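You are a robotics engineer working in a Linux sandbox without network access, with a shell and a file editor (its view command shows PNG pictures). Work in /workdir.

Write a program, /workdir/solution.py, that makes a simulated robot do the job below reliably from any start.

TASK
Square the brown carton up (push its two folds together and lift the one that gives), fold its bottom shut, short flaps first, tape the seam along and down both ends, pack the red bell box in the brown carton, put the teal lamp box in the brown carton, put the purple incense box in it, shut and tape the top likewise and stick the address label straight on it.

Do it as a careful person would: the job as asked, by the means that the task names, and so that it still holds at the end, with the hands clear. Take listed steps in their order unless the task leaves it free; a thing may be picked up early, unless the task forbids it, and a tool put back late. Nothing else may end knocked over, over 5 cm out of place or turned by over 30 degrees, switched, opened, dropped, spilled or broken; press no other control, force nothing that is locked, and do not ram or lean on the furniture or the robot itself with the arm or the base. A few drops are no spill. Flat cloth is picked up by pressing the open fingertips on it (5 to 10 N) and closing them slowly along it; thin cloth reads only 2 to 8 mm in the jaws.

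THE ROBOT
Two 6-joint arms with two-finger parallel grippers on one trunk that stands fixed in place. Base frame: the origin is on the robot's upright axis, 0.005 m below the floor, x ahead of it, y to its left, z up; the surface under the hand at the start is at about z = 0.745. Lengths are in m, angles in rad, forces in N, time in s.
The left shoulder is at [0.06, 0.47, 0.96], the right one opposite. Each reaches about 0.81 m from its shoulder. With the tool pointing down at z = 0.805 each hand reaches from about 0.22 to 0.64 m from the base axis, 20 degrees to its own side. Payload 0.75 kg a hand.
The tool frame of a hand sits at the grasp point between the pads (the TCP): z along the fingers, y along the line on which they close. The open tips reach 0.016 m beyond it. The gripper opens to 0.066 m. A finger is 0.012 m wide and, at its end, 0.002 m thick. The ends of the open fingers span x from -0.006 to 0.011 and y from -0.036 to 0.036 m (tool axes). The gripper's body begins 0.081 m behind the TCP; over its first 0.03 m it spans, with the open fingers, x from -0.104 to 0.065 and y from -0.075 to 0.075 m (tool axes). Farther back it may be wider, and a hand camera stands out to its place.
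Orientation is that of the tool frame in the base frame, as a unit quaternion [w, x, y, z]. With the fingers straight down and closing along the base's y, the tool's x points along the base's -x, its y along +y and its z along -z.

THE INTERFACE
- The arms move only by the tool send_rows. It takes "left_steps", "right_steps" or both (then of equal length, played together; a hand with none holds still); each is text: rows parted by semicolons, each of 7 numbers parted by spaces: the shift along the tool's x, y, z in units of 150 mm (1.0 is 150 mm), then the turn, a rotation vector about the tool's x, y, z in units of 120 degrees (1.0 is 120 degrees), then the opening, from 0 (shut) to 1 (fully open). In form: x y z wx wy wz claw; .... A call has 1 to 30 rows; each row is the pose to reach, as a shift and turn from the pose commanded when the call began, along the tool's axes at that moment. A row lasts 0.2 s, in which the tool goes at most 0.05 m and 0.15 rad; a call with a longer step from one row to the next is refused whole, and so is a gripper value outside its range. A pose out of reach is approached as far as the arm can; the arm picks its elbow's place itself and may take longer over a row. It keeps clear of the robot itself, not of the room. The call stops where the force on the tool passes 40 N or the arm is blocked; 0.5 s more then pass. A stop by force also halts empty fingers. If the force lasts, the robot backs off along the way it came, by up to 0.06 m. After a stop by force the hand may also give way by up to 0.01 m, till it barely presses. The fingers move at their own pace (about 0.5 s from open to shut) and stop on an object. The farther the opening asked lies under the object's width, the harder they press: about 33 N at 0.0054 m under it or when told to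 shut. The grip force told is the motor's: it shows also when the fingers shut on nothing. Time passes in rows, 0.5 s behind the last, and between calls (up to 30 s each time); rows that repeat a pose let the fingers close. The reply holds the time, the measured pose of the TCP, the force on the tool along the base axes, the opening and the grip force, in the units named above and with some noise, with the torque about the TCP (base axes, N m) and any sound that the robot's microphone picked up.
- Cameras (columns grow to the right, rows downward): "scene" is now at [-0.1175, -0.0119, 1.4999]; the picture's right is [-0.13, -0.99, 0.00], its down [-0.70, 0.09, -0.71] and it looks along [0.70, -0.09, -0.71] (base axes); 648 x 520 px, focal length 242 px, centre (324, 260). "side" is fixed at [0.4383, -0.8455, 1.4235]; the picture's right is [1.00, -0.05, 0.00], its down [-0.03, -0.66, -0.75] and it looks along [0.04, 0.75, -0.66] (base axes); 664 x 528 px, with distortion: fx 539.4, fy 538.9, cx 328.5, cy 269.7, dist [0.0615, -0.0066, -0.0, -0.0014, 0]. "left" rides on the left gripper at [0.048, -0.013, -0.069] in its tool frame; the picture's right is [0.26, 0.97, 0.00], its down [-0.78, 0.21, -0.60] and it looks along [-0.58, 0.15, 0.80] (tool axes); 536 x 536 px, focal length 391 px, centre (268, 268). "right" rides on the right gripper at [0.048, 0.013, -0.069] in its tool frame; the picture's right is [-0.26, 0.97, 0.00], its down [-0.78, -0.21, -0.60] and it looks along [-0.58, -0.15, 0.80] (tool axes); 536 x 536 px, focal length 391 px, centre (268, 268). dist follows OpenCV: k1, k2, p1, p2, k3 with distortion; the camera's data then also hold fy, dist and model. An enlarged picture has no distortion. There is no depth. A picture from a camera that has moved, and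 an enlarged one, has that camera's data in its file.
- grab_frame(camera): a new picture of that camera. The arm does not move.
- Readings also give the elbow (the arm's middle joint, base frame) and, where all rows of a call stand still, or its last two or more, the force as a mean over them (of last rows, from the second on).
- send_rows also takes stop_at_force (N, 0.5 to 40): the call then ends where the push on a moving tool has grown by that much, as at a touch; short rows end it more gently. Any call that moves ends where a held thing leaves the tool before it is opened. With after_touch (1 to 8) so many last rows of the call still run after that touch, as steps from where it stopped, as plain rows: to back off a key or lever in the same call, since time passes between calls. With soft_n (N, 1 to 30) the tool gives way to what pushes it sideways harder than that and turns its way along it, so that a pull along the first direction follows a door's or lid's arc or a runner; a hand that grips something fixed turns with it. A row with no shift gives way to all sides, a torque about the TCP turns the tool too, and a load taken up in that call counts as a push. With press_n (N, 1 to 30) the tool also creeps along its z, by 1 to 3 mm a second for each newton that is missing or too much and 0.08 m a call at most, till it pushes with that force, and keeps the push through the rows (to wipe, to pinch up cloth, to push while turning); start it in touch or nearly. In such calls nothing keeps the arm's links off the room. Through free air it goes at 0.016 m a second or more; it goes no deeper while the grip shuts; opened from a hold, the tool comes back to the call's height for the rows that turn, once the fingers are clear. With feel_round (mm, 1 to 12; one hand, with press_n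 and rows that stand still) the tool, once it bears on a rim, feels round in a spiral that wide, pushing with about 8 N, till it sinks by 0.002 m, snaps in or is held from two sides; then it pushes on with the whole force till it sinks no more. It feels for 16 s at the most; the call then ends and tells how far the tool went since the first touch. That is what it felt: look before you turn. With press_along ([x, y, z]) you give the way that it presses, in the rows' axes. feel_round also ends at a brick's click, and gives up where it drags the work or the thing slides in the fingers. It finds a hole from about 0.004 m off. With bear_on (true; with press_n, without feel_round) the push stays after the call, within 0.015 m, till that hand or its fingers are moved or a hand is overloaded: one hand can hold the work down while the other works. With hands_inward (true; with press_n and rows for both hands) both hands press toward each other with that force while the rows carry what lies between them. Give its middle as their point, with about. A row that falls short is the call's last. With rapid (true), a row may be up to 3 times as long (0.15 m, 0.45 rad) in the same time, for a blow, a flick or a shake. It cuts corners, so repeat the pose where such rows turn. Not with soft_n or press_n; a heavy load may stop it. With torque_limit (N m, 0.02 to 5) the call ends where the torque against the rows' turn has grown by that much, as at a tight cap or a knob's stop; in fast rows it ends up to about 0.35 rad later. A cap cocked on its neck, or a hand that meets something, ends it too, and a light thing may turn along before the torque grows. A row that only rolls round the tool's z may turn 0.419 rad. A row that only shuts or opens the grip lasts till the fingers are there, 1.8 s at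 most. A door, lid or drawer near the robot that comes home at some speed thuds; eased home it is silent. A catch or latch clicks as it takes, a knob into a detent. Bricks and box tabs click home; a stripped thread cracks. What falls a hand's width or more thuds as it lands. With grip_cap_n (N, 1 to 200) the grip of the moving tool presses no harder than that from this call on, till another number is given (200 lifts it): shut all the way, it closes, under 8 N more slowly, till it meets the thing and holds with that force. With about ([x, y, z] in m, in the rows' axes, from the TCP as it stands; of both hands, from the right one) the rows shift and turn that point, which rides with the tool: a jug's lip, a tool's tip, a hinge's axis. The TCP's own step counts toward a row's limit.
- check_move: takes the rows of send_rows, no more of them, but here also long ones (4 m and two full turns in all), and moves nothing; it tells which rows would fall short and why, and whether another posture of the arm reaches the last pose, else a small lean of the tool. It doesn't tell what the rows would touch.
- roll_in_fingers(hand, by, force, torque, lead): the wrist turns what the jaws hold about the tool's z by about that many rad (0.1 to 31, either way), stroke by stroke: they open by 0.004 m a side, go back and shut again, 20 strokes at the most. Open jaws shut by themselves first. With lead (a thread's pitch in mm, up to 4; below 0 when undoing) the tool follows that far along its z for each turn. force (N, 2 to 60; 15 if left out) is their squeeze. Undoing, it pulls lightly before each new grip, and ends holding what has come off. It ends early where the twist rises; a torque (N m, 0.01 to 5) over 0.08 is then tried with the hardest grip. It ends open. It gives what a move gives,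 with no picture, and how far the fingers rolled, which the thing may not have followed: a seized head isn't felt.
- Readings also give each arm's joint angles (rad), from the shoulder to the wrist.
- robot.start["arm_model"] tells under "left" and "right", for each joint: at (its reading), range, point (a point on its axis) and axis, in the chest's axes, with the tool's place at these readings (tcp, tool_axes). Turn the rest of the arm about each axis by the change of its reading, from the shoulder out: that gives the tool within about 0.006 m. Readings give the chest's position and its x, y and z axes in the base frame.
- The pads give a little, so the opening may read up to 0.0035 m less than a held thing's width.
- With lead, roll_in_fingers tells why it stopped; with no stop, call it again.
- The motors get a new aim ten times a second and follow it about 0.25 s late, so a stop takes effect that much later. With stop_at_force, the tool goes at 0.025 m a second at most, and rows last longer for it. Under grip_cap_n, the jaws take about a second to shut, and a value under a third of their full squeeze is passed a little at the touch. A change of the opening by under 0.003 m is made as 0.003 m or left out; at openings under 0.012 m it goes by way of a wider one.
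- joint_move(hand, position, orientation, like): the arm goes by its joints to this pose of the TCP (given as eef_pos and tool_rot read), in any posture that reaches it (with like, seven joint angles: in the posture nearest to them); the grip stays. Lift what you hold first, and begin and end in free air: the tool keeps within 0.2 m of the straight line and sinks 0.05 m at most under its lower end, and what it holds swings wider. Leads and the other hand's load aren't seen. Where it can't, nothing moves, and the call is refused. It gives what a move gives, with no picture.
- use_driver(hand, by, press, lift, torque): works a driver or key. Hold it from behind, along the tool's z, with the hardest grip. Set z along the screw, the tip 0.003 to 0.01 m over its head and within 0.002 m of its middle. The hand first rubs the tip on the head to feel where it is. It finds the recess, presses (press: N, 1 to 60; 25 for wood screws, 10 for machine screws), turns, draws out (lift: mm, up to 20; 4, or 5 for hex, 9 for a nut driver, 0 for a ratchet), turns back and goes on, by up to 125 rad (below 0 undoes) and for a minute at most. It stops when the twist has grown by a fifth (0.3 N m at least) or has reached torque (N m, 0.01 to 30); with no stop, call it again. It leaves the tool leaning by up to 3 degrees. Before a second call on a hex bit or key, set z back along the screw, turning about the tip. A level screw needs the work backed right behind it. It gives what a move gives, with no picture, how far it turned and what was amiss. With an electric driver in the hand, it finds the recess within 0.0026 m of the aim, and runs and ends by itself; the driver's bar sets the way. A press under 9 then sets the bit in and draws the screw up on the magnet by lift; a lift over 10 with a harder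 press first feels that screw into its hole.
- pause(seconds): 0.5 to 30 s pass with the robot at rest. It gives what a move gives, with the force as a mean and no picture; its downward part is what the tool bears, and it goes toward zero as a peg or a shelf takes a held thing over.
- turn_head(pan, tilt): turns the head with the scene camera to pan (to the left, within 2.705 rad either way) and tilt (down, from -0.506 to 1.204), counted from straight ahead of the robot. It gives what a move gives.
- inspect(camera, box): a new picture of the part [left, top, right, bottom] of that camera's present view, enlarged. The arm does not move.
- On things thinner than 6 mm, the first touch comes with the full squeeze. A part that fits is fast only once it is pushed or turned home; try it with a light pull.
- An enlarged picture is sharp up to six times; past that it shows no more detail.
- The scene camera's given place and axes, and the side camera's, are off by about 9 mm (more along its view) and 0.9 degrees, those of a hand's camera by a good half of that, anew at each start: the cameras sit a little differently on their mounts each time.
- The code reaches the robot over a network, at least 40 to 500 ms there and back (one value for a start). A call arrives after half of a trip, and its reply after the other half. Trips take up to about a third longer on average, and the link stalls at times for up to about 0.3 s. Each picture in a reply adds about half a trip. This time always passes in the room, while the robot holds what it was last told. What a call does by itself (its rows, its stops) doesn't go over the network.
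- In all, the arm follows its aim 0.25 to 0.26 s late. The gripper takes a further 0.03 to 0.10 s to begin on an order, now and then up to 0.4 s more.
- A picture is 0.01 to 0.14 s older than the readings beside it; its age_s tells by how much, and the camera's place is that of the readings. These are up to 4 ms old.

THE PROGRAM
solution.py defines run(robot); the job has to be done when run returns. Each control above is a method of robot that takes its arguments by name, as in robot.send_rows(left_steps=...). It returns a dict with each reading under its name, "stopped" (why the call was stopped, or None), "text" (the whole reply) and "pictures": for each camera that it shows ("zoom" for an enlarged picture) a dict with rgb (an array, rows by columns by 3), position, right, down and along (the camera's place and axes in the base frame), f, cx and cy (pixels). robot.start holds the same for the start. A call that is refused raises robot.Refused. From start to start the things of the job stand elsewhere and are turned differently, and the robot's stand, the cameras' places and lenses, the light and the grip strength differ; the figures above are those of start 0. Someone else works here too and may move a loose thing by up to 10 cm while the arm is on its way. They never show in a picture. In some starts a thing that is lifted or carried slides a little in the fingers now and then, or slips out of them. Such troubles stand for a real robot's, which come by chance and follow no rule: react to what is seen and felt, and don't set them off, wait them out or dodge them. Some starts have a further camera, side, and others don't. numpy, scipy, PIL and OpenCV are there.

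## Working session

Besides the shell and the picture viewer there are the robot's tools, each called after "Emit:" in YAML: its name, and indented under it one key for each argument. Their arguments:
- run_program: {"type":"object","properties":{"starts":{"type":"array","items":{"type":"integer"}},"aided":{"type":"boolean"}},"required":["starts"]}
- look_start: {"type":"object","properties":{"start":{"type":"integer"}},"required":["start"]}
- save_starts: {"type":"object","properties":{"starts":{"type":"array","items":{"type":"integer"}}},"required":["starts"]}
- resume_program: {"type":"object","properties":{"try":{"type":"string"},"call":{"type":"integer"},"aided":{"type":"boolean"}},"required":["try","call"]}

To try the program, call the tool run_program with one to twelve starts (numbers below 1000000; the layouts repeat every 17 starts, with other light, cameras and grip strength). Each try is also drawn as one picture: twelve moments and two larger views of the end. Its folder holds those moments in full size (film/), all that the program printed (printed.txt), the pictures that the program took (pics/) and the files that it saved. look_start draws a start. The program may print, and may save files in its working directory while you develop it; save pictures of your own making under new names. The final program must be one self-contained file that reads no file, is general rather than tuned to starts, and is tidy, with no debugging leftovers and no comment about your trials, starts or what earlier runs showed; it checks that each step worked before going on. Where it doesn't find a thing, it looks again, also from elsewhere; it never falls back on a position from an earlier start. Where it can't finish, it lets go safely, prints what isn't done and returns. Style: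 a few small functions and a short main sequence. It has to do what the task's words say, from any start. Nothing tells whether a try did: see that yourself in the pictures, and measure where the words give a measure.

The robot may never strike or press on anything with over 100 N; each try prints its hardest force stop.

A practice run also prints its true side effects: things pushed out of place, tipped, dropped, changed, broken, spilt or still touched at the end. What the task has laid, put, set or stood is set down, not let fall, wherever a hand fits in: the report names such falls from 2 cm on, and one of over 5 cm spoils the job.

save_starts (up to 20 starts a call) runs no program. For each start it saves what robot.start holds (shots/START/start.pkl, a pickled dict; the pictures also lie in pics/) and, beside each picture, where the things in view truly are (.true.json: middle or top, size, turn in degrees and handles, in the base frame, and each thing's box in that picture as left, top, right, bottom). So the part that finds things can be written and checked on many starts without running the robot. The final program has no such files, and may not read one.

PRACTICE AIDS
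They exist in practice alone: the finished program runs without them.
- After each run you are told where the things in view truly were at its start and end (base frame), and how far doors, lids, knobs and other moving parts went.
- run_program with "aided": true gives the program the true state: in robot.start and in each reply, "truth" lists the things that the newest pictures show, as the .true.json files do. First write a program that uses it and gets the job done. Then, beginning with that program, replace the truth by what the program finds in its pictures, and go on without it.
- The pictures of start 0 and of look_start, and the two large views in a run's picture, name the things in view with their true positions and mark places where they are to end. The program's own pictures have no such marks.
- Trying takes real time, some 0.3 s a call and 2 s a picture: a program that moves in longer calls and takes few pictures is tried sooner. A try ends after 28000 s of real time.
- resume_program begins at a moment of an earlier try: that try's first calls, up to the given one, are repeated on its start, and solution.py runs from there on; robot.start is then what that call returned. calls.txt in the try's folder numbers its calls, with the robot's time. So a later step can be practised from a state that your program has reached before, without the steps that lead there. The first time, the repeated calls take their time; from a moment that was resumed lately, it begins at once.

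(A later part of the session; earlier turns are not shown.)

View /workdir/pics/m.png

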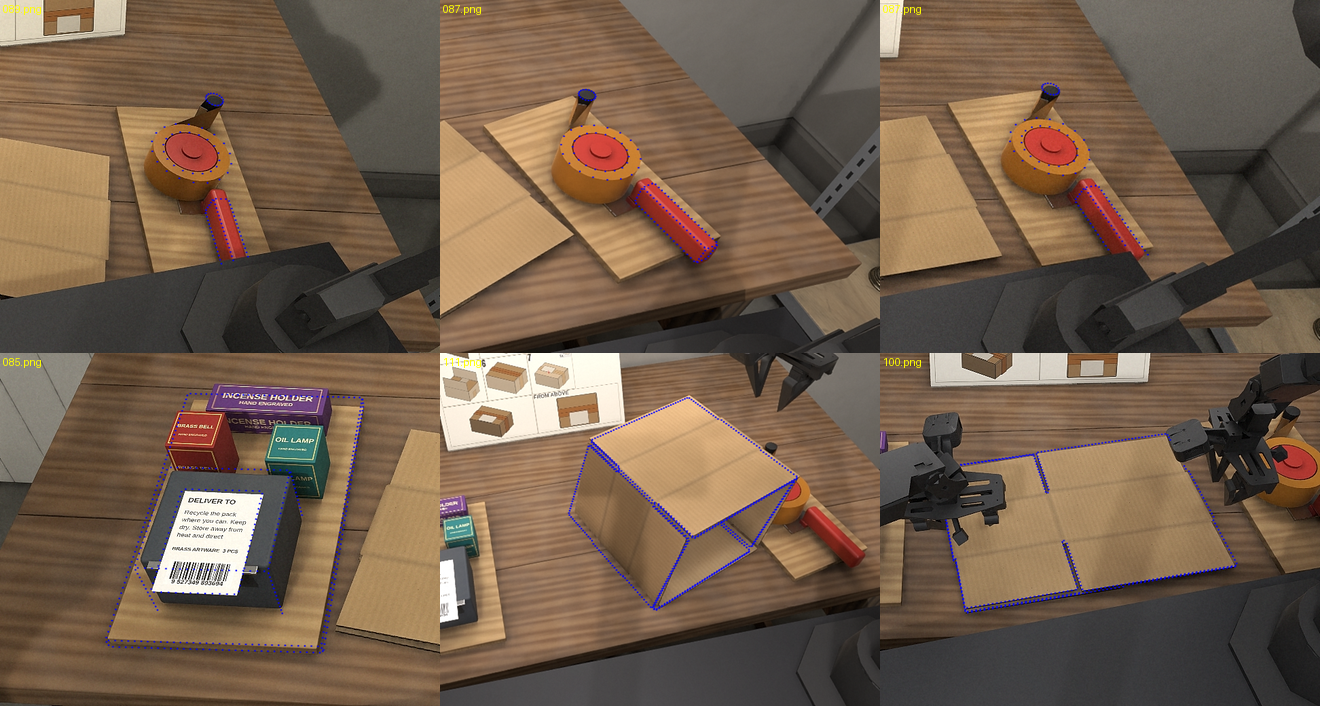

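```bash
cd /workdir; wc -l dev/*.py; cat dev/core.py
```

```text
    16 dev/calfit.py
    21 dev/calfit2.py
   475 dev/core.py
   266 dev/core_v1.py
   103 dev/dbg.py
    25 dev/diag.py
    15 dev/dry.py
    10 dev/ed.py
    12 dev/fk.py
    16 dev/handview.py
    85 dev/kin.py
     7 dev/kp.py
    19 dev/layouts.py
   111 dev/lib.py
    28 dev/ortho.py
    56 dev/plan.py
    60 dev/pnp.py
   126 dev/rec.py
    37 dev/servo.py
    21 dev/servofit.py
   332 dev/sight.py
   302 dev/sight_v1.py
   583 dev/stages.py
   158 dev/stages_v1.py
     3 dev/stub.py
  2887 total
import copy
import itertools
import re
from contextlib import suppress
from functools import partial
from typing import NamedTuple

import cv2
import numpy as np
from scipy.optimize import least_squares
from scipy.spatial.transform import Rotation

X, Y, Z = np.eye(3)


class Failed(Exception):
    """A step of the job could not be done."""


# ---------------------------------------------------------------- geometry

def norm(v):
    return np.linalg.norm(v, axis=-1)


def unit(v):
    return np.asarray(v, float) / norm(v)[..., None]


def turn(vector):
    vector = np.array(vector, float)
    return Rotation.from_rotvec(vector.reshape(-1, 3)).as_matrix().reshape(*vector.shape, 3)


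def rot(axis, degrees):
    return turn(unit(axis) * np.radians(degrees))


def rotvec(R):
    return Rotation.from_matrix(R).as_rotvec()


def frame(z, y):
    """Tool axes with the fingers along z that close along y."""
    z = unit(z)
    y = unit(y - z * (y @ z))
    return np.column_stack([np.cross(y, z), y, z])


def aimed(direction, pitch):
    """Tool axes that point along a level direction, pitch degrees downward, with level jaws."""
    side = np.cross(Z, direction)
    return rot(side, pitch) @ frame(direction, side)


class Place(NamedTuple):
    """Where a thing is. For things on the table u points to the right and v away from the robot."""
    p: np.ndarray
    R: np.ndarray
    u = property(lambda self: self.R[:, 0])
    v = property(lambda self: self.R[:, 1])

    def at(self, u, v, w=0.0):
        return self.p + self.R @ [u, v, w]

    def shifted(self, u, v, w=0.0, yaw=0.0):
        return Place(self.at(u, v, w), self.R @ rot(Z, yaw))

    def turned(self, axis, degrees):
        return Place(self.p, self.R @ rot(axis, degrees))

    def nudged(self, change):
        """This place shifted and turned (by a rotation vector) along its own axes."""
        return Place(self.at(*change[:3]), self.R @ turn(change[3:]))

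    def __matmul__(self, inner):
        return Place(self.at(*inner.p), self.R @ inner.R)

    def within(self, outer):
        return Place((self.p - outer.p) @ outer.R, outer.R.T @ self.R)

    def block(self, low, high):
        """The block that spans low to high in this place's axes."""
        return self.at(*np.add(low, high) / 2), self.R, np.subtract(high, low) / 2


BASE = Place(np.zeros(3), np.eye(3))


def clearance(centres, radii, blocks):
    """The least gap between balls (by rows of a path) and blocks."""
    middles, axes, halves = map(np.array, zip(*blocks))
    outside = np.abs(np.einsum("nkbi,bij->nkbj", centres[:, :, None] - middles, axes)) - halves
    gaps = norm(np.maximum(outside, 0)) + np.minimum(outside.max(axis=-1), 0)
    return (gaps - radii[:, None]).min(axis=(1, 2))


# ---------------------------------------------------------------- arms

UPPER, FORE, HAND = np.array([0.06, 0, 0.3]), 0.3, 0.1997
TOOL = np.array([[0, 0, 1], [0, 1, 0], [-1, 0, 0.0]])
LOWEST = np.array([-3.054, -1.815, 0.035, -3.054, -1.832, -3.054])
HIGHEST = np.array([3.054, 1.221, 3.106, 3.054, 2.199, 3.054])
NEAREST, FARTHEST = 0.135, 0.599
PARKED = np.array([0.2, -0.2, 1.6, 0, 1.1, 0])
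JAWS = 0.066
FAST, STEADY, SLOW = 0.025, 0.012, 0.006
# A joint comes to rest off its command by its sag (linear in the levers of elbow,
# wrist, hand and camera) and by its friction, which grows with that sag.
SAG = np.array([[0, 0, 0, 0], [0.0334, -0.0033, 0.0276, -0.0035], [0, -0.0027, 0.028, -0.0077],
                [0, 0, 0.0728, 0.0118], [0, 0, 0.0233, 0.0118], [0, 0, 0, 0.025]])
BIAS = np.array([0, 0.0078, -0.0025, 0, 0, 0])
FRICTION = np.array([0.0028, 0.0107, 0.0053, 0.0032, 0.0043, 0.0038])
LOAD_FRICTION = np.array([0, 0.593, 0.384, 0, 0, 0])
STIFFNESS = np.array([170, 170, 300, 60, 150, 18.0])
# The hand as balls (x, y, z, radius) in the tool's axes: fingers, rail, cameras, wrist.
HAND_BALLS = np.array(
    [[x, side * y, z, r] for x, y, z, r in [(0.003, 0.002, 0.012, 0.005), (0.003, 0.008, -0.012, 0.012),
                                            (-0.008, 0.016, -0.045, 0.013), (0.016, 0.016, -0.045, 0.013),
                                            (-0.008, 0.063, -0.088, 0.014), (0.013, 0.063, -0.088, 0.014),
                                            (0.003, 0.025, -0.095, 0.025)] for side in (1, -1)]
    + [[0.054, 0.015, -0.08, 0.013], [0.054, -0.015, -0.08, 0.013], [-0.08, 0, -0.105, 0.026],
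       [-0.045, 0, -0.115, 0.025], [0, 0, -0.135, 0.035], [0, 0, -0.2, 0.04]])


class Way(NamedTuple):
    """A waypoint: true tool pose, opening on the way there, force to press with and metres a row."""
    p: np.ndarray
    R: np.ndarray
    grip: float
    pace: float = FAST
    push: np.ndarray = np.zeros(3)

    def moved(self, shift, pace=FAST):
        return Way(self.p + shift, self.R, self.grip, pace)


def tips(point, R, grip, pace=FAST, push=np.zeros(3), finger=0):
    """The waypoint that puts the fingertips' middle (or one finger, +1 or -1) on a point."""
    return Way(point - R @ [0.003, finger * grip * JAWS / 2, 0.016], R, grip, pace, push)


def rows_between(a, b):
    return int(np.ceil(max(norm(b.p - a.p) / b.pace, norm(rotvec(a.R.T @ b.R)) / (0.04 + 4 * b.pace), 1e-6)))


def between(a, b, rows):
    """Places, axes and pushes from waypoint a (left out) to b."""
    share = np.arange(1, rows + 1)[:, None] / rows
    return a.p + share * (b.p - a.p), a.R @ turn(share * rotvec(a.R.T @ b.R)), a.push + share * (b.push - a.push)


class Arm:
    """One arm: its true pose, and the commands that bring it to a true pose."""
    shoulder = property(lambda self: self.stand + [0.06, 0.47 * self.side, 0.96])

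    def __init__(self, name, reply):
        self.name = name
        self.side = 1 if name == "left" else -1
        self.signs = np.array([-self.side, 1, 1, -self.side, 1, -self.side])
        self.offsets, self.stand = np.zeros(6), np.zeros(3)
        self.weight, self.load = 0.0, np.zeros((0, 4))
        self.grip = self.held = min(1.0, reply[name + "_width"] / JAWS)
        self.read(reply)
        self.halt()

    def read(self, reply):
        w, x, y, z = reply[self.name + "_tool_rot"]
        self.told = Place(self.stand + reply[self.name + "_eef_pos"], Rotation.from_quat([x, y, z, w]).as_matrix())
        self.q = np.delete(reply[self.name + "_joint angles"], 2) * self.signs
        if abs(self.q[4]) > 0.1:
            self.q = self.angles(self.told.p[None], self.told.R[None], self.q)[0]
        self.width = reply[self.name + "_width"]
        self.force = np.array(reply[self.name + "_wrist_force"])

    def halt(self):
        """Aim at staying where the arm is."""
        self.target, self.heading = self.q + self.offsets, np.zeros(6)
        self.aim, = self.commands(self.target[None], np.zeros((1, 3)))

    def reach(self, p, R):
        return norm(p - HAND * R[..., 2] - self.shoulder)

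    @property
    def pose(self):
        return Place(*self.chain(self.q + self.offsets)[:2])

    @property
    def lag(self):
        return norm(self.pose.p - self.goal.p)

    @property
    def goal(self):
        return Way(*self.chain(self.target)[:2], self.grip, FAST, self.push)

    def chain(self, q):
        """Tool place and axes, each joint's axis, the elbow and the wrist at joint angles q."""
        q = np.moveaxis(q, -1, 0)[..., None]
        waist = turn(q[0] * Z)
        elbow = self.shoulder + waist @ turn(q[1] * Y) @ UPPER
        fore = waist @ turn((q[1] + q[2] - np.pi / 2) * Y)
        wrist = elbow + FORE * fore[..., 0]
        rolled = fore @ turn(q[3] * X)
        hand = rolled @ turn(q[4] * Y) @ turn(q[5] * X)
        axes = [waist[..., 2], waist[..., 1], waist[..., 1], fore[..., 0], rolled[..., 1], hand[..., 0]]
        return wrist + HAND * hand[..., 0], hand @ TOOL, np.stack(axes, axis=-2), elbow, wrist

    def angles(self, p, R, before):
        """The joint angles along a path of tool poses, going on from the angles before."""
        wrist = p - HAND * R[..., 2] - self.shoulder
        upper, bend = norm(UPPER), np.arctan2(UPPER[0], UPPER[2])
        far = np.clip(norm(wrist), 0.02, upper + FORE - 1e-6)
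        waist = np.arctan2(wrist[:, 1], wrist[:, 0])
        lift = np.arctan2(norm(wrist[:, :2]), wrist[:, 2]) - bend
        lift -= np.arccos((upper ** 2 + far ** 2 - FORE ** 2) / (2 * upper * far))
        elbow = np.pi + bend - np.arccos((upper ** 2 + FORE ** 2 - far ** 2) / (2 * upper * FORE))
        M = turn(np.outer(np.pi / 2 - lift - elbow, Y)) @ turn(np.outer(-waist, Z)) @ R @ TOOL.T
        plain = np.arctan2(M[:, 1, 0], -M[:, 2, 0])
        roll = np.unwrap(np.r_[before[3], plain], period=np.pi)[1:]
        tilt = np.arccos(np.clip(M[:, 0, 0], -1, 1)) * np.cos(roll - plain)
        spin = np.unwrap(np.r_[before[5], np.arctan2(M[:, 0, 1], M[:, 0, 2]) + roll - plain])[1:]
        return np.column_stack([waist, lift, elbow, roll, tilt, spin])

    def room(self, p, R, q):
        """How far a path stays from the ends of the arm's reach and joints, in metres (a radian as 0.1)."""
        reach, motors = self.reach(p, R), q - self.offsets
        jerk = np.abs(np.diff(q, axis=0, prepend=q[:1])).max()
        return min(FARTHEST - 0.01 * self.weight - reach.max(), reach.min() - NEAREST, 0.1 * (0.9 - jerk),
                   0.1 * np.minimum(motors - LOWEST, HIGHEST - motors).min() - 0.003)

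    def posture(self, ways):
        """The joint angles at the first waypoint from which the arm follows them all best."""
        parts = [between(a, b, rows_between(a, b)) for a, b in zip(ways[:1] + ways, ways)]
        p, R, _ = map(np.concatenate, zip(*parts))
        paths = [self.angles(p, R, [0, 0, 0, roll, 0, 0]) for roll in (-np.pi / 2, np.pi / 2)]
        return max(paths, key=lambda q: min(self.room(p, R, q), 0.02) - 0.001 * norm(q[0] - self.target))[0]

    def balls(self, q, loaded=True):
        """Balls round the hand, its load and the forearm along a joint path."""
        p, R, _, elbow, wrist = self.chain(q)
        balls = np.vstack([HAND_BALLS, self.load[:None if loaded else 0]])
        balls[:8, 1] += np.sign(balls[:8, 1]) * self.grip * JAWS / 2
        forearm = wrist[:, None] + np.linspace(0.2, 1, 5)[:, None] * (elbow - wrist)[:, None]
        return np.hstack([p[:, None] + balls[:, :3] @ R.transpose(0, 2, 1), forearm]), np.r_[balls[:, 3], [0.035] * 5]

    def commands(self, q, push):
        """The poses to ask for so that the true joints follow q and the tool presses with push."""
        p, R, axes, elbow, wrist = self.chain(q)
        shoulder = np.broadcast_to(self.shoulder, p.shape)
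        joints = np.stack([shoulder, shoulder, elbow, wrist, wrist, wrist], axis=1)
        levers = [spot[:, None] - joints for spot in (elbow, wrist, wrist + 0.1 * R[..., 2])] + [-0.1 * R[:, None, :, 0]]
        sag = sum(share * np.cross(lever, axes)[..., 2] for share, lever in zip(SAG.T, levers))
        effort = (np.cross(axes, p[:, None] - joints) * (push + self.weight * Z)[:, None]).sum(axis=-1) / STIFFNESS
        headings = []
        for change in np.diff(q, axis=0, prepend=self.target[None]):
            self.heading = np.clip(self.heading + change / 0.002, -1, 1)
            headings.append(self.heading)
        self.target, self.push = q[-1], push[-1]
        friction = np.array(headings) * (FRICTION + LOAD_FRICTION * np.abs(sag))
        asked = q - self.offsets - sag - BIAS + effort + friction
        return list(map(Place, *self.chain(asked)[:2]))


class Body:
    """The robot with both arms. Without a robot it only rehearses and notes the room that it had."""
    arms = property(lambda self: (self.left, self.right))

    def __init__(self, robot):
        self.robot = robot
        self.left, self.right = Arm("left", robot.start), Arm("right", robot.start)
        self.blocks = {"platform": BASE.block((-0.5, -0.6, 0), (0.175, 0.6, 0.833)),
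                       "mast": BASE.block((-0.3, -0.1, 0), (-0.06, 0.1, 1.6)),
                       "left shoulder": BASE.block((0, 0.41, 0), (0.12, 0.53, 0.98)),
                       "right shoulder": BASE.block((0, -0.53, 0), (0.12, -0.41, 0.98))}
        self.work = []
        self.room, self.heard = np.inf, []

    def call(self, control, **arguments):
        reply = getattr(self.robot, control)(**arguments)
        self.heard += re.findall(r"\b(?:rip|snap)\b", reply["text"])
        if "left_eef_pos" in reply:
            self.left.read(reply)
            self.right.read(reply)
        return reply

    def check(self, holds, trouble):
        if self.robot and not holds:
            raise Failed(trouble)

    def other(self, arm):
        return self.left if arm is self.right else self.right

    def rehearse(self, step, *arguments):
        """The least room, in metres, that the arms would have in a step; below zero it cannot be done."""
        double = copy.copy(self)
        double.robot, double.room, double.blocks = None, np.inf, dict(self.blocks)
        double.left, double.right = copy.copy(self.left), copy.copy(self.right)
        with suppress(Failed):
            step(double, *arguments)
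        return double.room

    def choose(self, step, options):
        """The first of the options that leaves ample room in a step, or else the one that leaves most."""
        best, widest = None, -0.003
        for option in options:
            room = self.rehearse(step, option)
            if room > widest:
                best, widest = option, room
            if widest > 0.012:
                break
        if best is None:
            self.room = -1
            raise Failed("there is no place where the arms can work")
        return best

    def best(self, step, options):
        return step(self, self.choose(step, options))

    def insist(self, arm, step, *arguments):
        """Do a step. Where a thing slips or the hand is stopped, let go, draw back and begin it again."""
        for _ in range(3 if self.robot else 0):
            with suppress(Failed):
                return step(self, *arguments)
            self.withdraw(arm)
        return step(self, *arguments)

    def withdraw(self, arm):
        arm.weight, arm.load = 0.0, np.zeros((0, 4))
        self.open(arm, min(1, max(arm.grip, arm.held) + 0.2))
        with suppress(Failed):
            self.go(arm, arm.goal.moved(0.04 * (Z - arm.goal.R[:, 2]), STEADY))
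        self.park(arm)

    def gaps(self, arm, q, working=False):
        """How far an arm stays from the things and the other arm along a joint path. At work its fingers may touch."""
        centres, radii = arm.balls(q)
        centres, radii, work = (centres[:, 4:], radii[4:], []) if working else (centres, radii, self.work)
        others, sizes = self.other(arm).balls(self.other(arm).target[None])
        apart = norm(centres[:, :, None] - others) - radii[:, None] - sizes
        return np.minimum(apart.min(axis=(1, 2)), clearance(centres, radii, [*self.blocks.values(), *work]))

    def route(self, arm, last):
        """A joint path to the angles last that keeps off the things, the work and the other arm."""
        first, chance = arm.target, np.random.default_rng(0)
        vias = first + np.sort(chance.random((1500, 2, 6)), axis=1) * (last - first)
        vias += chance.normal(size=(1500, 2, 6)) * chance.random((1500, 1, 1)) * [0.4, 0.7, 0.7, 0.2, 0.5, 0]
        vias = np.clip(vias, LOWEST + 0.2, HIGHEST - 0.2)
        plans = [np.array([first, last])] + [np.array([first, *via, last]) for via in vias]
        ends = self.gaps(arm, plans[0])
        paces = np.array([0.06, 0.06, 0.07, 0.11, 0.11, 0.13])
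        best, widest = None, -np.inf
        for plan in sorted(plans, key=lambda plan: norm(np.diff(plan, axis=0) / paces).sum()):
            q = np.vstack([np.linspace(a, b, int(norm((b - a) / paces)) + 2)[1:] for a, b in zip(plan, plan[1:])])
            rows = np.arange(len(q))
            wanted = np.minimum(0.03, np.minimum(ends[0] + 0.003 * rows, ends[1] + 0.003 * rows[::-1]) - 0.002)
            spare = min((self.gaps(arm, q) - wanted).min(), arm.room(*arm.chain(q)[:2], q) + 0.003)
            if spare > widest:
                best, widest = q, spare
            if spare >= 0:
                break
        if widest < -0.015:
            raise Failed(f"the {arm.name} arm finds no free way")
        return best

    def enter(self, arm, ways):
        """Go through free air to the first waypoint, in a posture that suits the others too."""
        last = arm.posture(ways)
        self.open(arm, ways[0].grip)
        self.allow(arm, ways[0].p[None], ways[0].R[None], last[None])
        self.swing(arm, last)

    def park(self, arm):
        self.swing(arm, PARKED * [-arm.side, 1, 1, 1, 1, 1])

    def swing(self, arm, last):
        if self.robot:
            q = self.route(arm, last)
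            self.send({arm: arm.commands(q, np.zeros((len(q), 3)))})
            self.settle(arm)
        arm.target = last

    def settle(self, arm):
        """Bring the motors to their aim by a joint move, since rows count from a command that drifts and that a stop resets."""
        x, y, z, w = Rotation.from_matrix(arm.aim.R).as_quat().tolist()
        with suppress(self.robot.Refused):
            self.call("joint_move", hand=arm.name, position=(arm.aim.p - arm.stand).tolist(), orientation=[w, x, y, z],
                      like=np.insert(arm.q * arm.signs, 2, 0).tolist())

    def allow(self, arm, p, R, q):
        room = arm.room(p, R, q)
        if not self.robot:
            gap = self.gaps(arm, q, working=True).min()
            self.room = room = min(self.room, room, max(gap, gap / 4))
        if room < -0.003:
            raise Failed(f"the {arm.name} hand cannot reach its work")

    def move(self, ways):
        """Lead the arms together through their lists of waypoints; the jaws change while they stand."""
        parts, last = {arm: [] for arm in ways}, {arm: arm.goal for arm in ways}
        for ends in zip(*ways.values()):
            ends = dict(zip(ways, ends))
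            for arm, end in ends.items():
                if end.grip != arm.grip:
                    self.follow(parts)
                    self.open(arm, end.grip)
            rows = max(rows_between(last[arm], ends[arm]) for arm in ways)
            for arm in ways:
                parts[arm].append(between(last[arm], ends[arm], rows))
            last = ends
        self.follow(parts)

    def go(self, arm, *ways):
        self.move({arm: ways})

    def together(self, pairs):
        self.move(dict(zip(self.arms, zip(*pairs))))

    def follow(self, parts):
        commands = {}
        for arm in filter(parts.get, parts):
            p, R, push = map(np.concatenate, zip(*parts[arm]))
            q = arm.angles(p, R, arm.target)
            self.allow(arm, p, R, q)
            commands[arm], parts[arm] = arm.commands(q, push), []
        if commands:
            self.send(commands)

    def open(self, arm, grip, force=200):
        if grip != arm.grip:
            arm.grip = grip
            self.send({arm: [arm.aim]}, grip_cap_n=force)
            arm.held = arm.width / JAWS

    def wait(self, seconds):
        if self.robot:
            self.call("pause", seconds=seconds)

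    def send(self, commands, **options):
        """Send the arms' commanded poses. Near full stretch friction reads as force, so there the arms go on after a stop."""
        rows, stops = cut_rows(commands) if self.robot else [], 0
        while rows:
            for arm, poses in zip(commands, zip(*rows[:30])):
                numbers = [np.r_[(p - arm.aim.p) @ arm.aim.R / 0.15, np.degrees(rotvec(arm.aim.R.T @ R)) / 120, arm.grip]
                           for p, R in poses]
                options[arm.name + "_steps"] = ";".join(" ".join(f"{x:.5f}" for x in row) for row in numbers)
            stopped = self.call("send_rows", **options)["stopped"] or ""
            done = int((re.findall(r"row (\d+)", stopped) or [30])[0])
            for arm, pose in zip(commands, rows[:max(done, 1)][-1]):
                arm.aim = pose
            if stopped:
                stops += 1
                friction = "force" in stopped and any(arm.name in stopped and arm.reach(*arm.pose) > 0.5 for arm in self.arms)
                self.recover([] if "grip_cap_n" in options or friction and stops < 4 else commands)
            rows = rows[done:]

    def recover(self, blocked):
        for arm in blocked:
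            arm.halt()
        for arm in self.arms:
            self.settle(arm)
        self.check(not blocked, "a hand was stopped on its way")


def cut_rows(commands):
    """The arms' commanded poses in rows that the robot takes, and in short ones where an arm is nearly stretched."""
    def length(arm, a, b):
        stretch = abs(arm.reach(*a) - arm.reach(*b)) / max(0.002, 0.15 * (0.575 - 0.008 * arm.weight - arm.reach(*a)))
        return max(norm(b.p - a.p) / 0.048, norm(rotvec(a.R.T @ b.R)) / 0.147, stretch)

    rows, last = [], [arm.aim for arm in commands]
    for poses in zip(*commands.values()):
        n = 1 + int(max(map(length, commands, last, poses)))
        rows += zip(*[map(Place, *between(Way(*a, 0), Way(*b, 0), n)[:2]) for a, b in zip(last, poses)])
        last = poses
    return rows
```

```bash
cd /workdir; cat dev/sight.py
```

```text
from core import *

# ---------------------------------------------------------------- shapes of the things, as lists of blocks

# The carton: half its inner length and width, half a wall's height, a flap's length, the card.
LONG, WIDE, HALF, FLAP, CARD = 0.12, 0.085, 0.0507, 0.086, 0.0035
END, SIDE = LONG + CARD / 2, WIDE + CARD / 2
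OPEN, SHUT, FOLDED = (0,) * 4, (90,) * 4, (90, None, 90, None)
BOARD = 0.012
# In the gun's axes (from the middle of its handle: toward the roller, toward the roll, up as it lies).
ROLL, ROLLER, ROLLER_RADIUS = np.array([0.131, 0.0255, 0]), np.array([0.234, -0.033, 0]), 0.0125


class Item(NamedTuple):
    """A box to pack: its size and hue, its place along the carton and the hand's lean there."""
    name: str
    size: tuple
    hue: float
    slot: float
    lean: float


ITEMS = [Item("red bell box", (0.05, 0.05, 0.075), 355, -0.056, 24), Item("teal lamp box", (0.052, 0.052, 0.06), 180, 0.004, 24),
         Item("purple incense box", (0.13, 0.042, 0.036), 285, -0.032, -15)]


def standing(place, length, width, height):
    return place.block((-length / 2, -width / 2, 0), (length / 2, width / 2, height))


def ring(place, radius):
    return [place.turned(Z, angle).block((-0.004, radius, 0), (0.004, radius, 0)) for angle in range(0, 360, 20)]


def carton_shape(top, angle=90, upper=OPEN, lower=OPEN):
    """top is the middle of the opening, angle that of the near left corner. Flaps count near, right, far, left."""
    blocks, slant = [], WIDE * rot(Z, angle) @ X
    for k, (middle, heading) in enumerate([(-slant, 0), (LONG * X, angle), (slant, 180), (-LONG * X, 180 + angle)]):
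        wall = top.shifted(*middle[:2], -HALF, heading).shifted(0, -CARD / 2)
        half, hinge = (WIDE, HALF - 0.004) if k % 2 else (LONG, HALF)
        blocks.append(wall.block((-half, -CARD / 2, -hinge), (half, CARD / 2, hinge)))
        for end, fold in ((1, upper[k]), (-1, lower[k])):
            if fold is not None:
                flap = wall.shifted(0, 0, end * hinge).turned(X, end * (90 - fold))
                blocks.append(flap.block((0.003 - half, 0, -CARD / 2), (half - 0.003, FLAP, CARD / 2)))
    return blocks


def mouth(mat, angle):
    """The near opening of the carton that lies on its side. mat is the table under the lowest wall's middle."""
    rise = WIDE * rot(Y, -angle) @ X
    return mat.shifted(rise[0], -HALF, CARD + rise[2]).turned(X, 90)


def lying_shape(mat, angle, lower=OPEN):
    return carton_shape(mouth(mat, angle), angle, OPEN, lower)


def flat_shape(mat):
    return lying_shape(mat, 2)


def item_shape(item, place, height):
    """An item that stands on the side which makes it most nearly this high."""
    height, *others = sorted(item.size, key=lambda side: abs(side - height))
    return [standing(place, max(others), min(others), height)]


def board_shape(board):
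    return [standing(board, 0.2, 0.32, BOARD), *label_shape(board.shifted(0, -0.096, 0.087))]


def label_shape(label):
    return [standing(label, 0.076, 0.114, 0), standing(label.shifted(0, 0.026, -0.075), 0.118, 0.116, 0.074)]


def gun_shape(gun):
    face = gun.shifted(*ROLL + 0.024 * Z)
    return [gun.block((-0.058, -0.01, -0.015), (0.058, 0.01, 0.015)), *ring(face, 0.0542), *ring(face, 0.0382),
            *ring(gun.shifted(*ROLLER + 0.027 * Z), ROLLER_RADIUS)]


# ---------------------------------------------------------------- sight

class View(NamedTuple):
    """A picture with its camera: place (axes right, down, along), focal length and centre."""
    place: Place
    f: float
    centre: np.ndarray
    rgb: np.ndarray
    heed: np.ndarray = np.float32(1)

    def pixels(self, points):
        seen = (points - self.place.p) @ self.place.R
        return self.centre + self.f * seen[..., :2] / np.maximum(seen[..., 2:], 0.01)

    def scale(self, point):
        """Pixels to a metre at a point."""
        return self.f / max((point - self.place.p) @ self.place.R[:, 2], 0.05)

    def slopes(self, blur):
        """The colours' change from pixel to pixel, across and down, as a share of the brightness there."""
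        soft = cv2.GaussianBlur(self.rgb.astype(np.float32), (0, 0), blur)
        light = cv2.GaussianBlur(soft.sum(axis=2), (0, 0), 20)[..., None] + 40
        return [self.heed * slope / light for slope in np.gradient(soft, axis=(1, 0))]

    def only(self, hue):
        """This view without fine light print, in which only the edges of what has this hue count."""
        plain = cv2.morphologyEx(self.rgb, cv2.MORPH_OPEN, np.ones((7, 7)))
        hsv = cv2.cvtColor(cv2.blur(plain, (3, 3)).astype(np.float32), cv2.COLOR_RGB2HSV)
        mask = (np.abs((hsv[..., 0] - hue + 180) % 360 - 180) < (14 if hue > 340 else 40)) & (hsv[..., 1] > 0.35)
        mask = cv2.medianBlur((mask & (hsv[..., 2] > 20)).astype(np.float32), 5)
        return self._replace(rgb=plain, heed=cv2.dilate(mask, np.ones((9, 9)))[..., None])


def outline(view, blocks, hiders):
    """Points on the blocks' edges that the camera sees, with the edges' normals in the picture and their blocks."""
    spots = []
    for k, (_, _, half) in enumerate(blocks):
        for along, corner in itertools.product(range(3), [(0, 1, 1), (0, 1, -1), (0, -1, 1), (0, -1, -1)]):
            count = int(half[along] / 0.003)
            spots += [(k, along, *np.roll(np.r_[(2 * n + 1) / count - 1, corner[1:]], along) * half) for n in range(count)]
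    spots = np.unique(spots, axis=0)
    owners, along, spots = spots[:, 0].astype(int), spots[:, 1].astype(int), spots[:, 2:]
    points = on_blocks(blocks, owners, spots)
    middles, axes, halves = map(np.array, zip(*blocks, *hiders))
    inside = np.einsum("nbi,bij->nbj", points[:, None] - middles, axes)
    toward = np.einsum("ni,bij->nbj", view.place.p - points, axes) + 1e-9
    hull = np.sign(toward) * (halves - 0.0002)
    hidden = np.maximum(((-hull - inside) / toward).max(axis=2), 0) < np.minimum(((hull - inside) / toward).min(axis=2), 1)
    joined = (np.abs(inside) < halves + 0.0002).all(axis=2)[:, :len(blocks)].sum(axis=1) > 1
    pixels = view.pixels(points)
    normals = unit(view.pixels(points + 0.001 * axes[owners, :, along]) - pixels)[:, ::-1] * [1, -1]
    shown = ~hidden.any(axis=1) & ~joined & ((pixels > 3) & (pixels < np.array(view.rgb.shape[1::-1]) - 4)).all(axis=1)
    return owners[shown], spots[shown], normals[shown]


def on_blocks(blocks, owners, spots):
    middles, axes, _ = map(np.array, zip(*blocks))
    return middles[owners] + np.einsum("nij,nj->ni", axes[owners], spots)


class Edges:
    """The picture's edges next to a shape's outline, looked for about reach metres to both sides."""

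    def __init__(self, view, blocks, hiders, reach):
        owners, spots, normals = outline(view, blocks, hiders)
        if len(spots) < 20:
            raise Failed("a thing is hidden from the camera")
        points = on_blocks(blocks, owners, spots)
        steps = np.linspace(-2.5, 2.5, 101)
        self.width = max(reach * view.scale(points.mean(axis=0)), 1.0)
        lines = view.pixels(points)[:, None] + self.width * steps[:, None] * normals[:, None]
        across, down = (cv2.remap(slope, lines.astype(np.float32), None, cv2.INTER_CUBIC)
                        for slope in view.slopes(0.8 + self.width / 10))
        strength = norm(across * normals[:, None, :1] + down * normals[:, None, 1:])
        peaks = (strength > 0.003) & (strength >= np.roll(strength, 1, 1)) & (strength >= np.roll(strength, -1, 1))
        appeal = peaks * np.sqrt(strength) * np.exp(-steps ** 2 / 2) * (np.abs(steps) < 2.4)
        found = appeal.any(axis=1)
        self.sought, self.owners, self.spots, self.normals = len(spots), owners[found], spots[found], normals[found]
        self.pixels, self.strength = (values[found, appeal[found].argmax(axis=1)] for values in (lines, strength))

    def misfit(self, view, blocks):
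        """How far each edge lies from the outline, in widths of the search."""
        off = view.pixels(on_blocks(blocks, self.owners, self.spots)) - self.pixels
        return (off * self.normals).sum(axis=1) / self.width


def search(view, shape, guess, reach, yaw, forms):
    """The place and form, on a grid round a guess, at which a shape's outline meets most edges."""
    scale = view.scale(guess.p)
    across, down = view.slopes(max(1.0, 0.0012 * scale))
    spread = np.ones((1 + 2 * round(0.0015 * scale),) * 2)
    planes = np.array([np.pad(cv2.dilate(np.tanh(norm(across * np.cos(a) + down * np.sin(a)) * scale / 30), spread), 1)
                       for a in np.arange(8) * np.pi / 8])
    steps = np.arange(-reach, reach + 0.002, 0.004)
    shifts = np.array([(u, v, 0) for u in steps for v in steps])
    best = (-1, guess, forms[0])
    for form in forms:
        blocks = shape(guess, *form)
        owners, spots, normals = outline(view, blocks, [])
        some = slice(None, None, 1 + len(spots) // 250)
        points = (on_blocks(blocks, owners[some], spots[some]) - guess.p) @ guess.R
        angles = np.arctan2(normals[some, 1], normals[some, 0])
        for turned in np.linspace(-yaw, yaw, 3 + 2 * int(2.5 * yaw * norm(points).max())) if len(points) else []:
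            pixels = view.pixels(guess.p + (points @ rot(Z, turned).T + shifts[:, None]) @ guess.R.T)
            columns, rows = np.clip(pixels + 1.5, 0, np.array(planes.shape[:0:-1]) - 1).astype(int).T
            scores = planes[np.round((angles - np.radians(turned)) * 8 / np.pi).astype(int)[:, None] % 8, rows, columns].mean(axis=0)
            scores *= 1 if form is forms[0] else 0.93
            if scores.max() > best[0]:
                best = scores.max(), guess.shifted(*shifts[scores.argmax()], turned), form
    return best[1:]


def refine(view, shape, place, form, hiders, free=(0, 1, 5)):
    """Fit a shape's place, in the free ones of its six ways, and its form to the picture's edges."""
    def changed(x):
        return place.nudged(x[:len(free)] @ np.eye(6)[list(free)]), *(form + 100 * x[len(free):])

    x = np.zeros(len(free) + len(form))
    for reach in (0.006, 0.006, 0.003, 0.0015, 0.001) if len(free) == 6 else (0.003, 0.0015, 0.001):
        edges = Edges(view, shape(*changed(x)), hiders, reach)
        x = least_squares(lambda x: np.r_[edges.misfit(view, shape(*changed(x))), x], x, loss="cauchy", f_scale=0.5).x
    share = (np.abs(edges.misfit(view, shape(*changed(x)))) < 1) @ np.minimum(edges.strength / 0.012, 1) / edges.sought
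    return changed(x), share, edges


class Worker(Body):
    """The body with its cameras, and what it knows of how they sit on their mounts."""

    def __init__(self, robot):
        super().__init__(robot)
        self.mounts = {camera: np.zeros(6) for camera in ("scene", "left", "right")}
        self.recover([])
        self.call("turn_head", pan=-0.2, tilt=0.9)
        self.wide = self.take("grab_frame", camera="scene")
        self.lenses = {arm.name: self.take("grab_frame", camera=arm.name).place.within(arm.told) for arm in self.arms}

    def take(self, control, **arguments):
        """A picture with its camera's place as told."""
        picture, = self.call(control, **arguments)["pictures"].values()
        axes = Rotation.from_matrix(np.column_stack([picture["right"], picture["down"], picture["along"]])).as_matrix()
        return View(Place(np.array(picture["position"]), axes), picture["f"],
                    np.array([picture["cx"], picture["cy"]]) - 0.5, picture["rgb"])

    def lens(self, arm, q):
        """Where a hand's camera truly is at these readings of the joints."""
        return Place(*arm.chain(q + arm.offsets)[:2]) @ self.lenses[arm.name].nudged(self.mounts[arm.name])

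    def corrected(self, view):
        return view._replace(place=self.wide.place.nudged(self.mounts["scene"]) @ view.place.within(self.wide.place))

    def zoom(self, blocks, margin):
        """An enlarged picture of some blocks from the head."""
        corners = [middle + axes @ ((half + margin) * signs) for middle, axes, half in blocks
                   for signs in itertools.product((-1, 1), repeat=3)]
        pixels, size = self.wide.pixels(np.array(corners)), np.array(self.wide.rgb.shape[1::-1])
        half = size / 2 * np.clip((np.ptp(pixels, axis=0) / size).max(), 0.15, 1)
        middle = np.clip((pixels.min(axis=0) + pixels.max(axis=0)) / 2, half, size - half)
        return self.corrected(self.take("inspect", camera="scene", box=np.r_[middle - half, middle + half].astype(int).tolist()))

    def peek(self, arm, blocks, _):
        """A picture from a hand's camera, which goes over the blocks for it if that hand is free."""
        before, free = arm.target, arm.grip > 0 and not arm.push.any()
        for q in self.viewpoints(arm, blocks[0][0], int(free)):
            self.swing(arm, q)
        view = self.take("grab_frame", camera=arm.name)._replace(place=self.lens(arm, arm.q))
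        if free:
            self.swing(arm, before)
        return view

    def viewpoints(self, arm, target, count):
        """Joint angles, far apart from each other, at which a hand's camera looks at a point."""
        chance, hand, found = np.random.default_rng(1), BASE.within(self.lenses[arm.name]), []
        for _ in range(500):
            sight = rot(Z, chance.uniform(0, 360)) @ rot(X, chance.uniform(0, 45)) @ -Z
            p, R = Place(target - chance.uniform(0.33, 0.44) * sight, frame(sight, X)).turned(Z, chance.uniform(0, 360)) @ hand
            q = arm.posture([Way(p, R, 1)])[None]
            if arm.room(p[None], R[None], q) > 0.02 and self.gaps(arm, q) > 0.06 and abs(q[0, 4]) > 0.3:
                found.append(q[0])
        chosen, weights = [arm.target], np.array([3, 3, 3, 1, 2, 0.7])
        for _ in range(min(count, len(found))):
            chosen.append(max(found, key=lambda q: norm(weights * (chosen - q)).min()))
        return sorted(chosen[1:], key=lambda q: q[5])

    def fit(self, view, shape, guess, reach, yaw, forms=((),), free=(0, 1, 5)):
        """A shape's place and form near a guess, the share of its outline that the picture bears out, and the edges."""
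        balls = [ball for arm in self.arms for centres, radii in [arm.balls(arm.q[None] + arm.offsets, loaded=False)]
                 for ball in zip(centres[0], radii)]
        hiders = [block for name, block in self.blocks.items() if name in ("platform", "feeder", *ITEMS)]
        hiders += [(centre, np.eye(3), np.full(3, 0.8 * radius)) for centre, radius in balls
                   if (centre - view.place.p) @ view.place.R[:, 2] > 1.5 * radius]
        return refine(view, shape, *search(view, shape, guess, reach, yaw, forms), hiders, free)

    def find(self, name, shape, guess, reach, yaw, forms=((),), hue=None):
        """A thing's place and form. Where it is not near the guess, look farther round, then from the hands."""
        if not self.robot:
            return guess, *forms[0]
        blocks = [block for form in forms for block in shape(guess, *form)]
        for more, look in enumerate([self.zoom, self.zoom, partial(self.peek, self.right), partial(self.peek, self.left)]):
            reach, yaw = (max(reach, 0.12), max(yaw, 30)) if more else (reach, yaw)
            with suppress(Failed):
                view = look(blocks, 0.7 * reach)
                found, share, _ = self.fit(view.only(hue) if hue else view, shape, guess, reach, yaw, forms)
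                if share > 0.45:
                    return found
        raise Failed(f"the {name} is not to be seen")


# ---------------------------------------------------------------- calibration

def sightings(body, arm, mat):
    """The flat carton's edges as a hand's camera sees them from several sides."""
    for q in body.viewpoints(arm, mat.at(WIDE, 0), 9):
        body.swing(arm, q)
        view = body.take("grab_frame", camera=arm.name)
        with suppress(Failed):
            _, share, edges = body.fit(view, flat_shape, mat, 0.06, 9, free=range(6))
            if share > 0.35:
                yield arm, arm.q, view, edges
    body.park(arm)


def calibrate(body, mat):
    """Find the arms' offsets, the cameras' mounts and the carton's place that make all its pictures agree."""
    overview = body.zoom(flat_shape(mat), 0.02)
    seen = [*sightings(body, body.right, mat), *sightings(body, body.left, mat)]
    body.check(len(seen) >= 14, "the hands' cameras do not see the carton")
    spreads = np.array([[0.01, 0.01, 0.01, 0.05, 0.05, 0.05]] * 2 + [[0.005, 0.005, 0.001] * 2]
                       + [[0.005] * 3 + [0.006] * 3] * 2 + [[0.008] * 3 + [0.012] * 3, [1, 1, 1, 0, 0, 1]])

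    def adopt(x):
        body.left.offsets, body.right.offsets, stands, *mounts, change = x.reshape(-1, 6) * spreads
        body.left.stand, body.right.stand = stands.reshape(2, 3)
        body.mounts = dict(zip(("left", "right", "scene"), mounts))
        views = [view._replace(place=body.lens(arm, q)) for arm, q, view, _ in seen]
        return views + [body.corrected(overview)], flat_shape(mat.nudged(change))

    def misfits(x):
        views, blocks = adopt(x)
        return np.concatenate([found.misfit(view, blocks) for found, view in zip(edges, views)])

    x, edges = np.zeros(spreads.size), [found for *_, found in seen + [body.fit(overview, flat_shape, mat, 0.008, 1)]]
    for slack, reach in [(20, None), (3, None), (0.5, 0.002), (0.5, 0.001), (0.5, None)]:
        x = least_squares(lambda x: np.r_[slack * np.arctan(misfits(x) / slack), 2 * x], x, ftol=1e-4).x
        views, blocks = adopt(x)
        edges = [Edges(view, blocks, [], reach) for view in views] if reach else edges
    body.check(np.median(np.abs(misfits(x))) < 0.6, "the cameras disagree about the carton")
    for arm in body.arms:
        arm.halt()
        body.settle(arm)
    return mat.nudged(x[-6:] * spreads[-1])
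```

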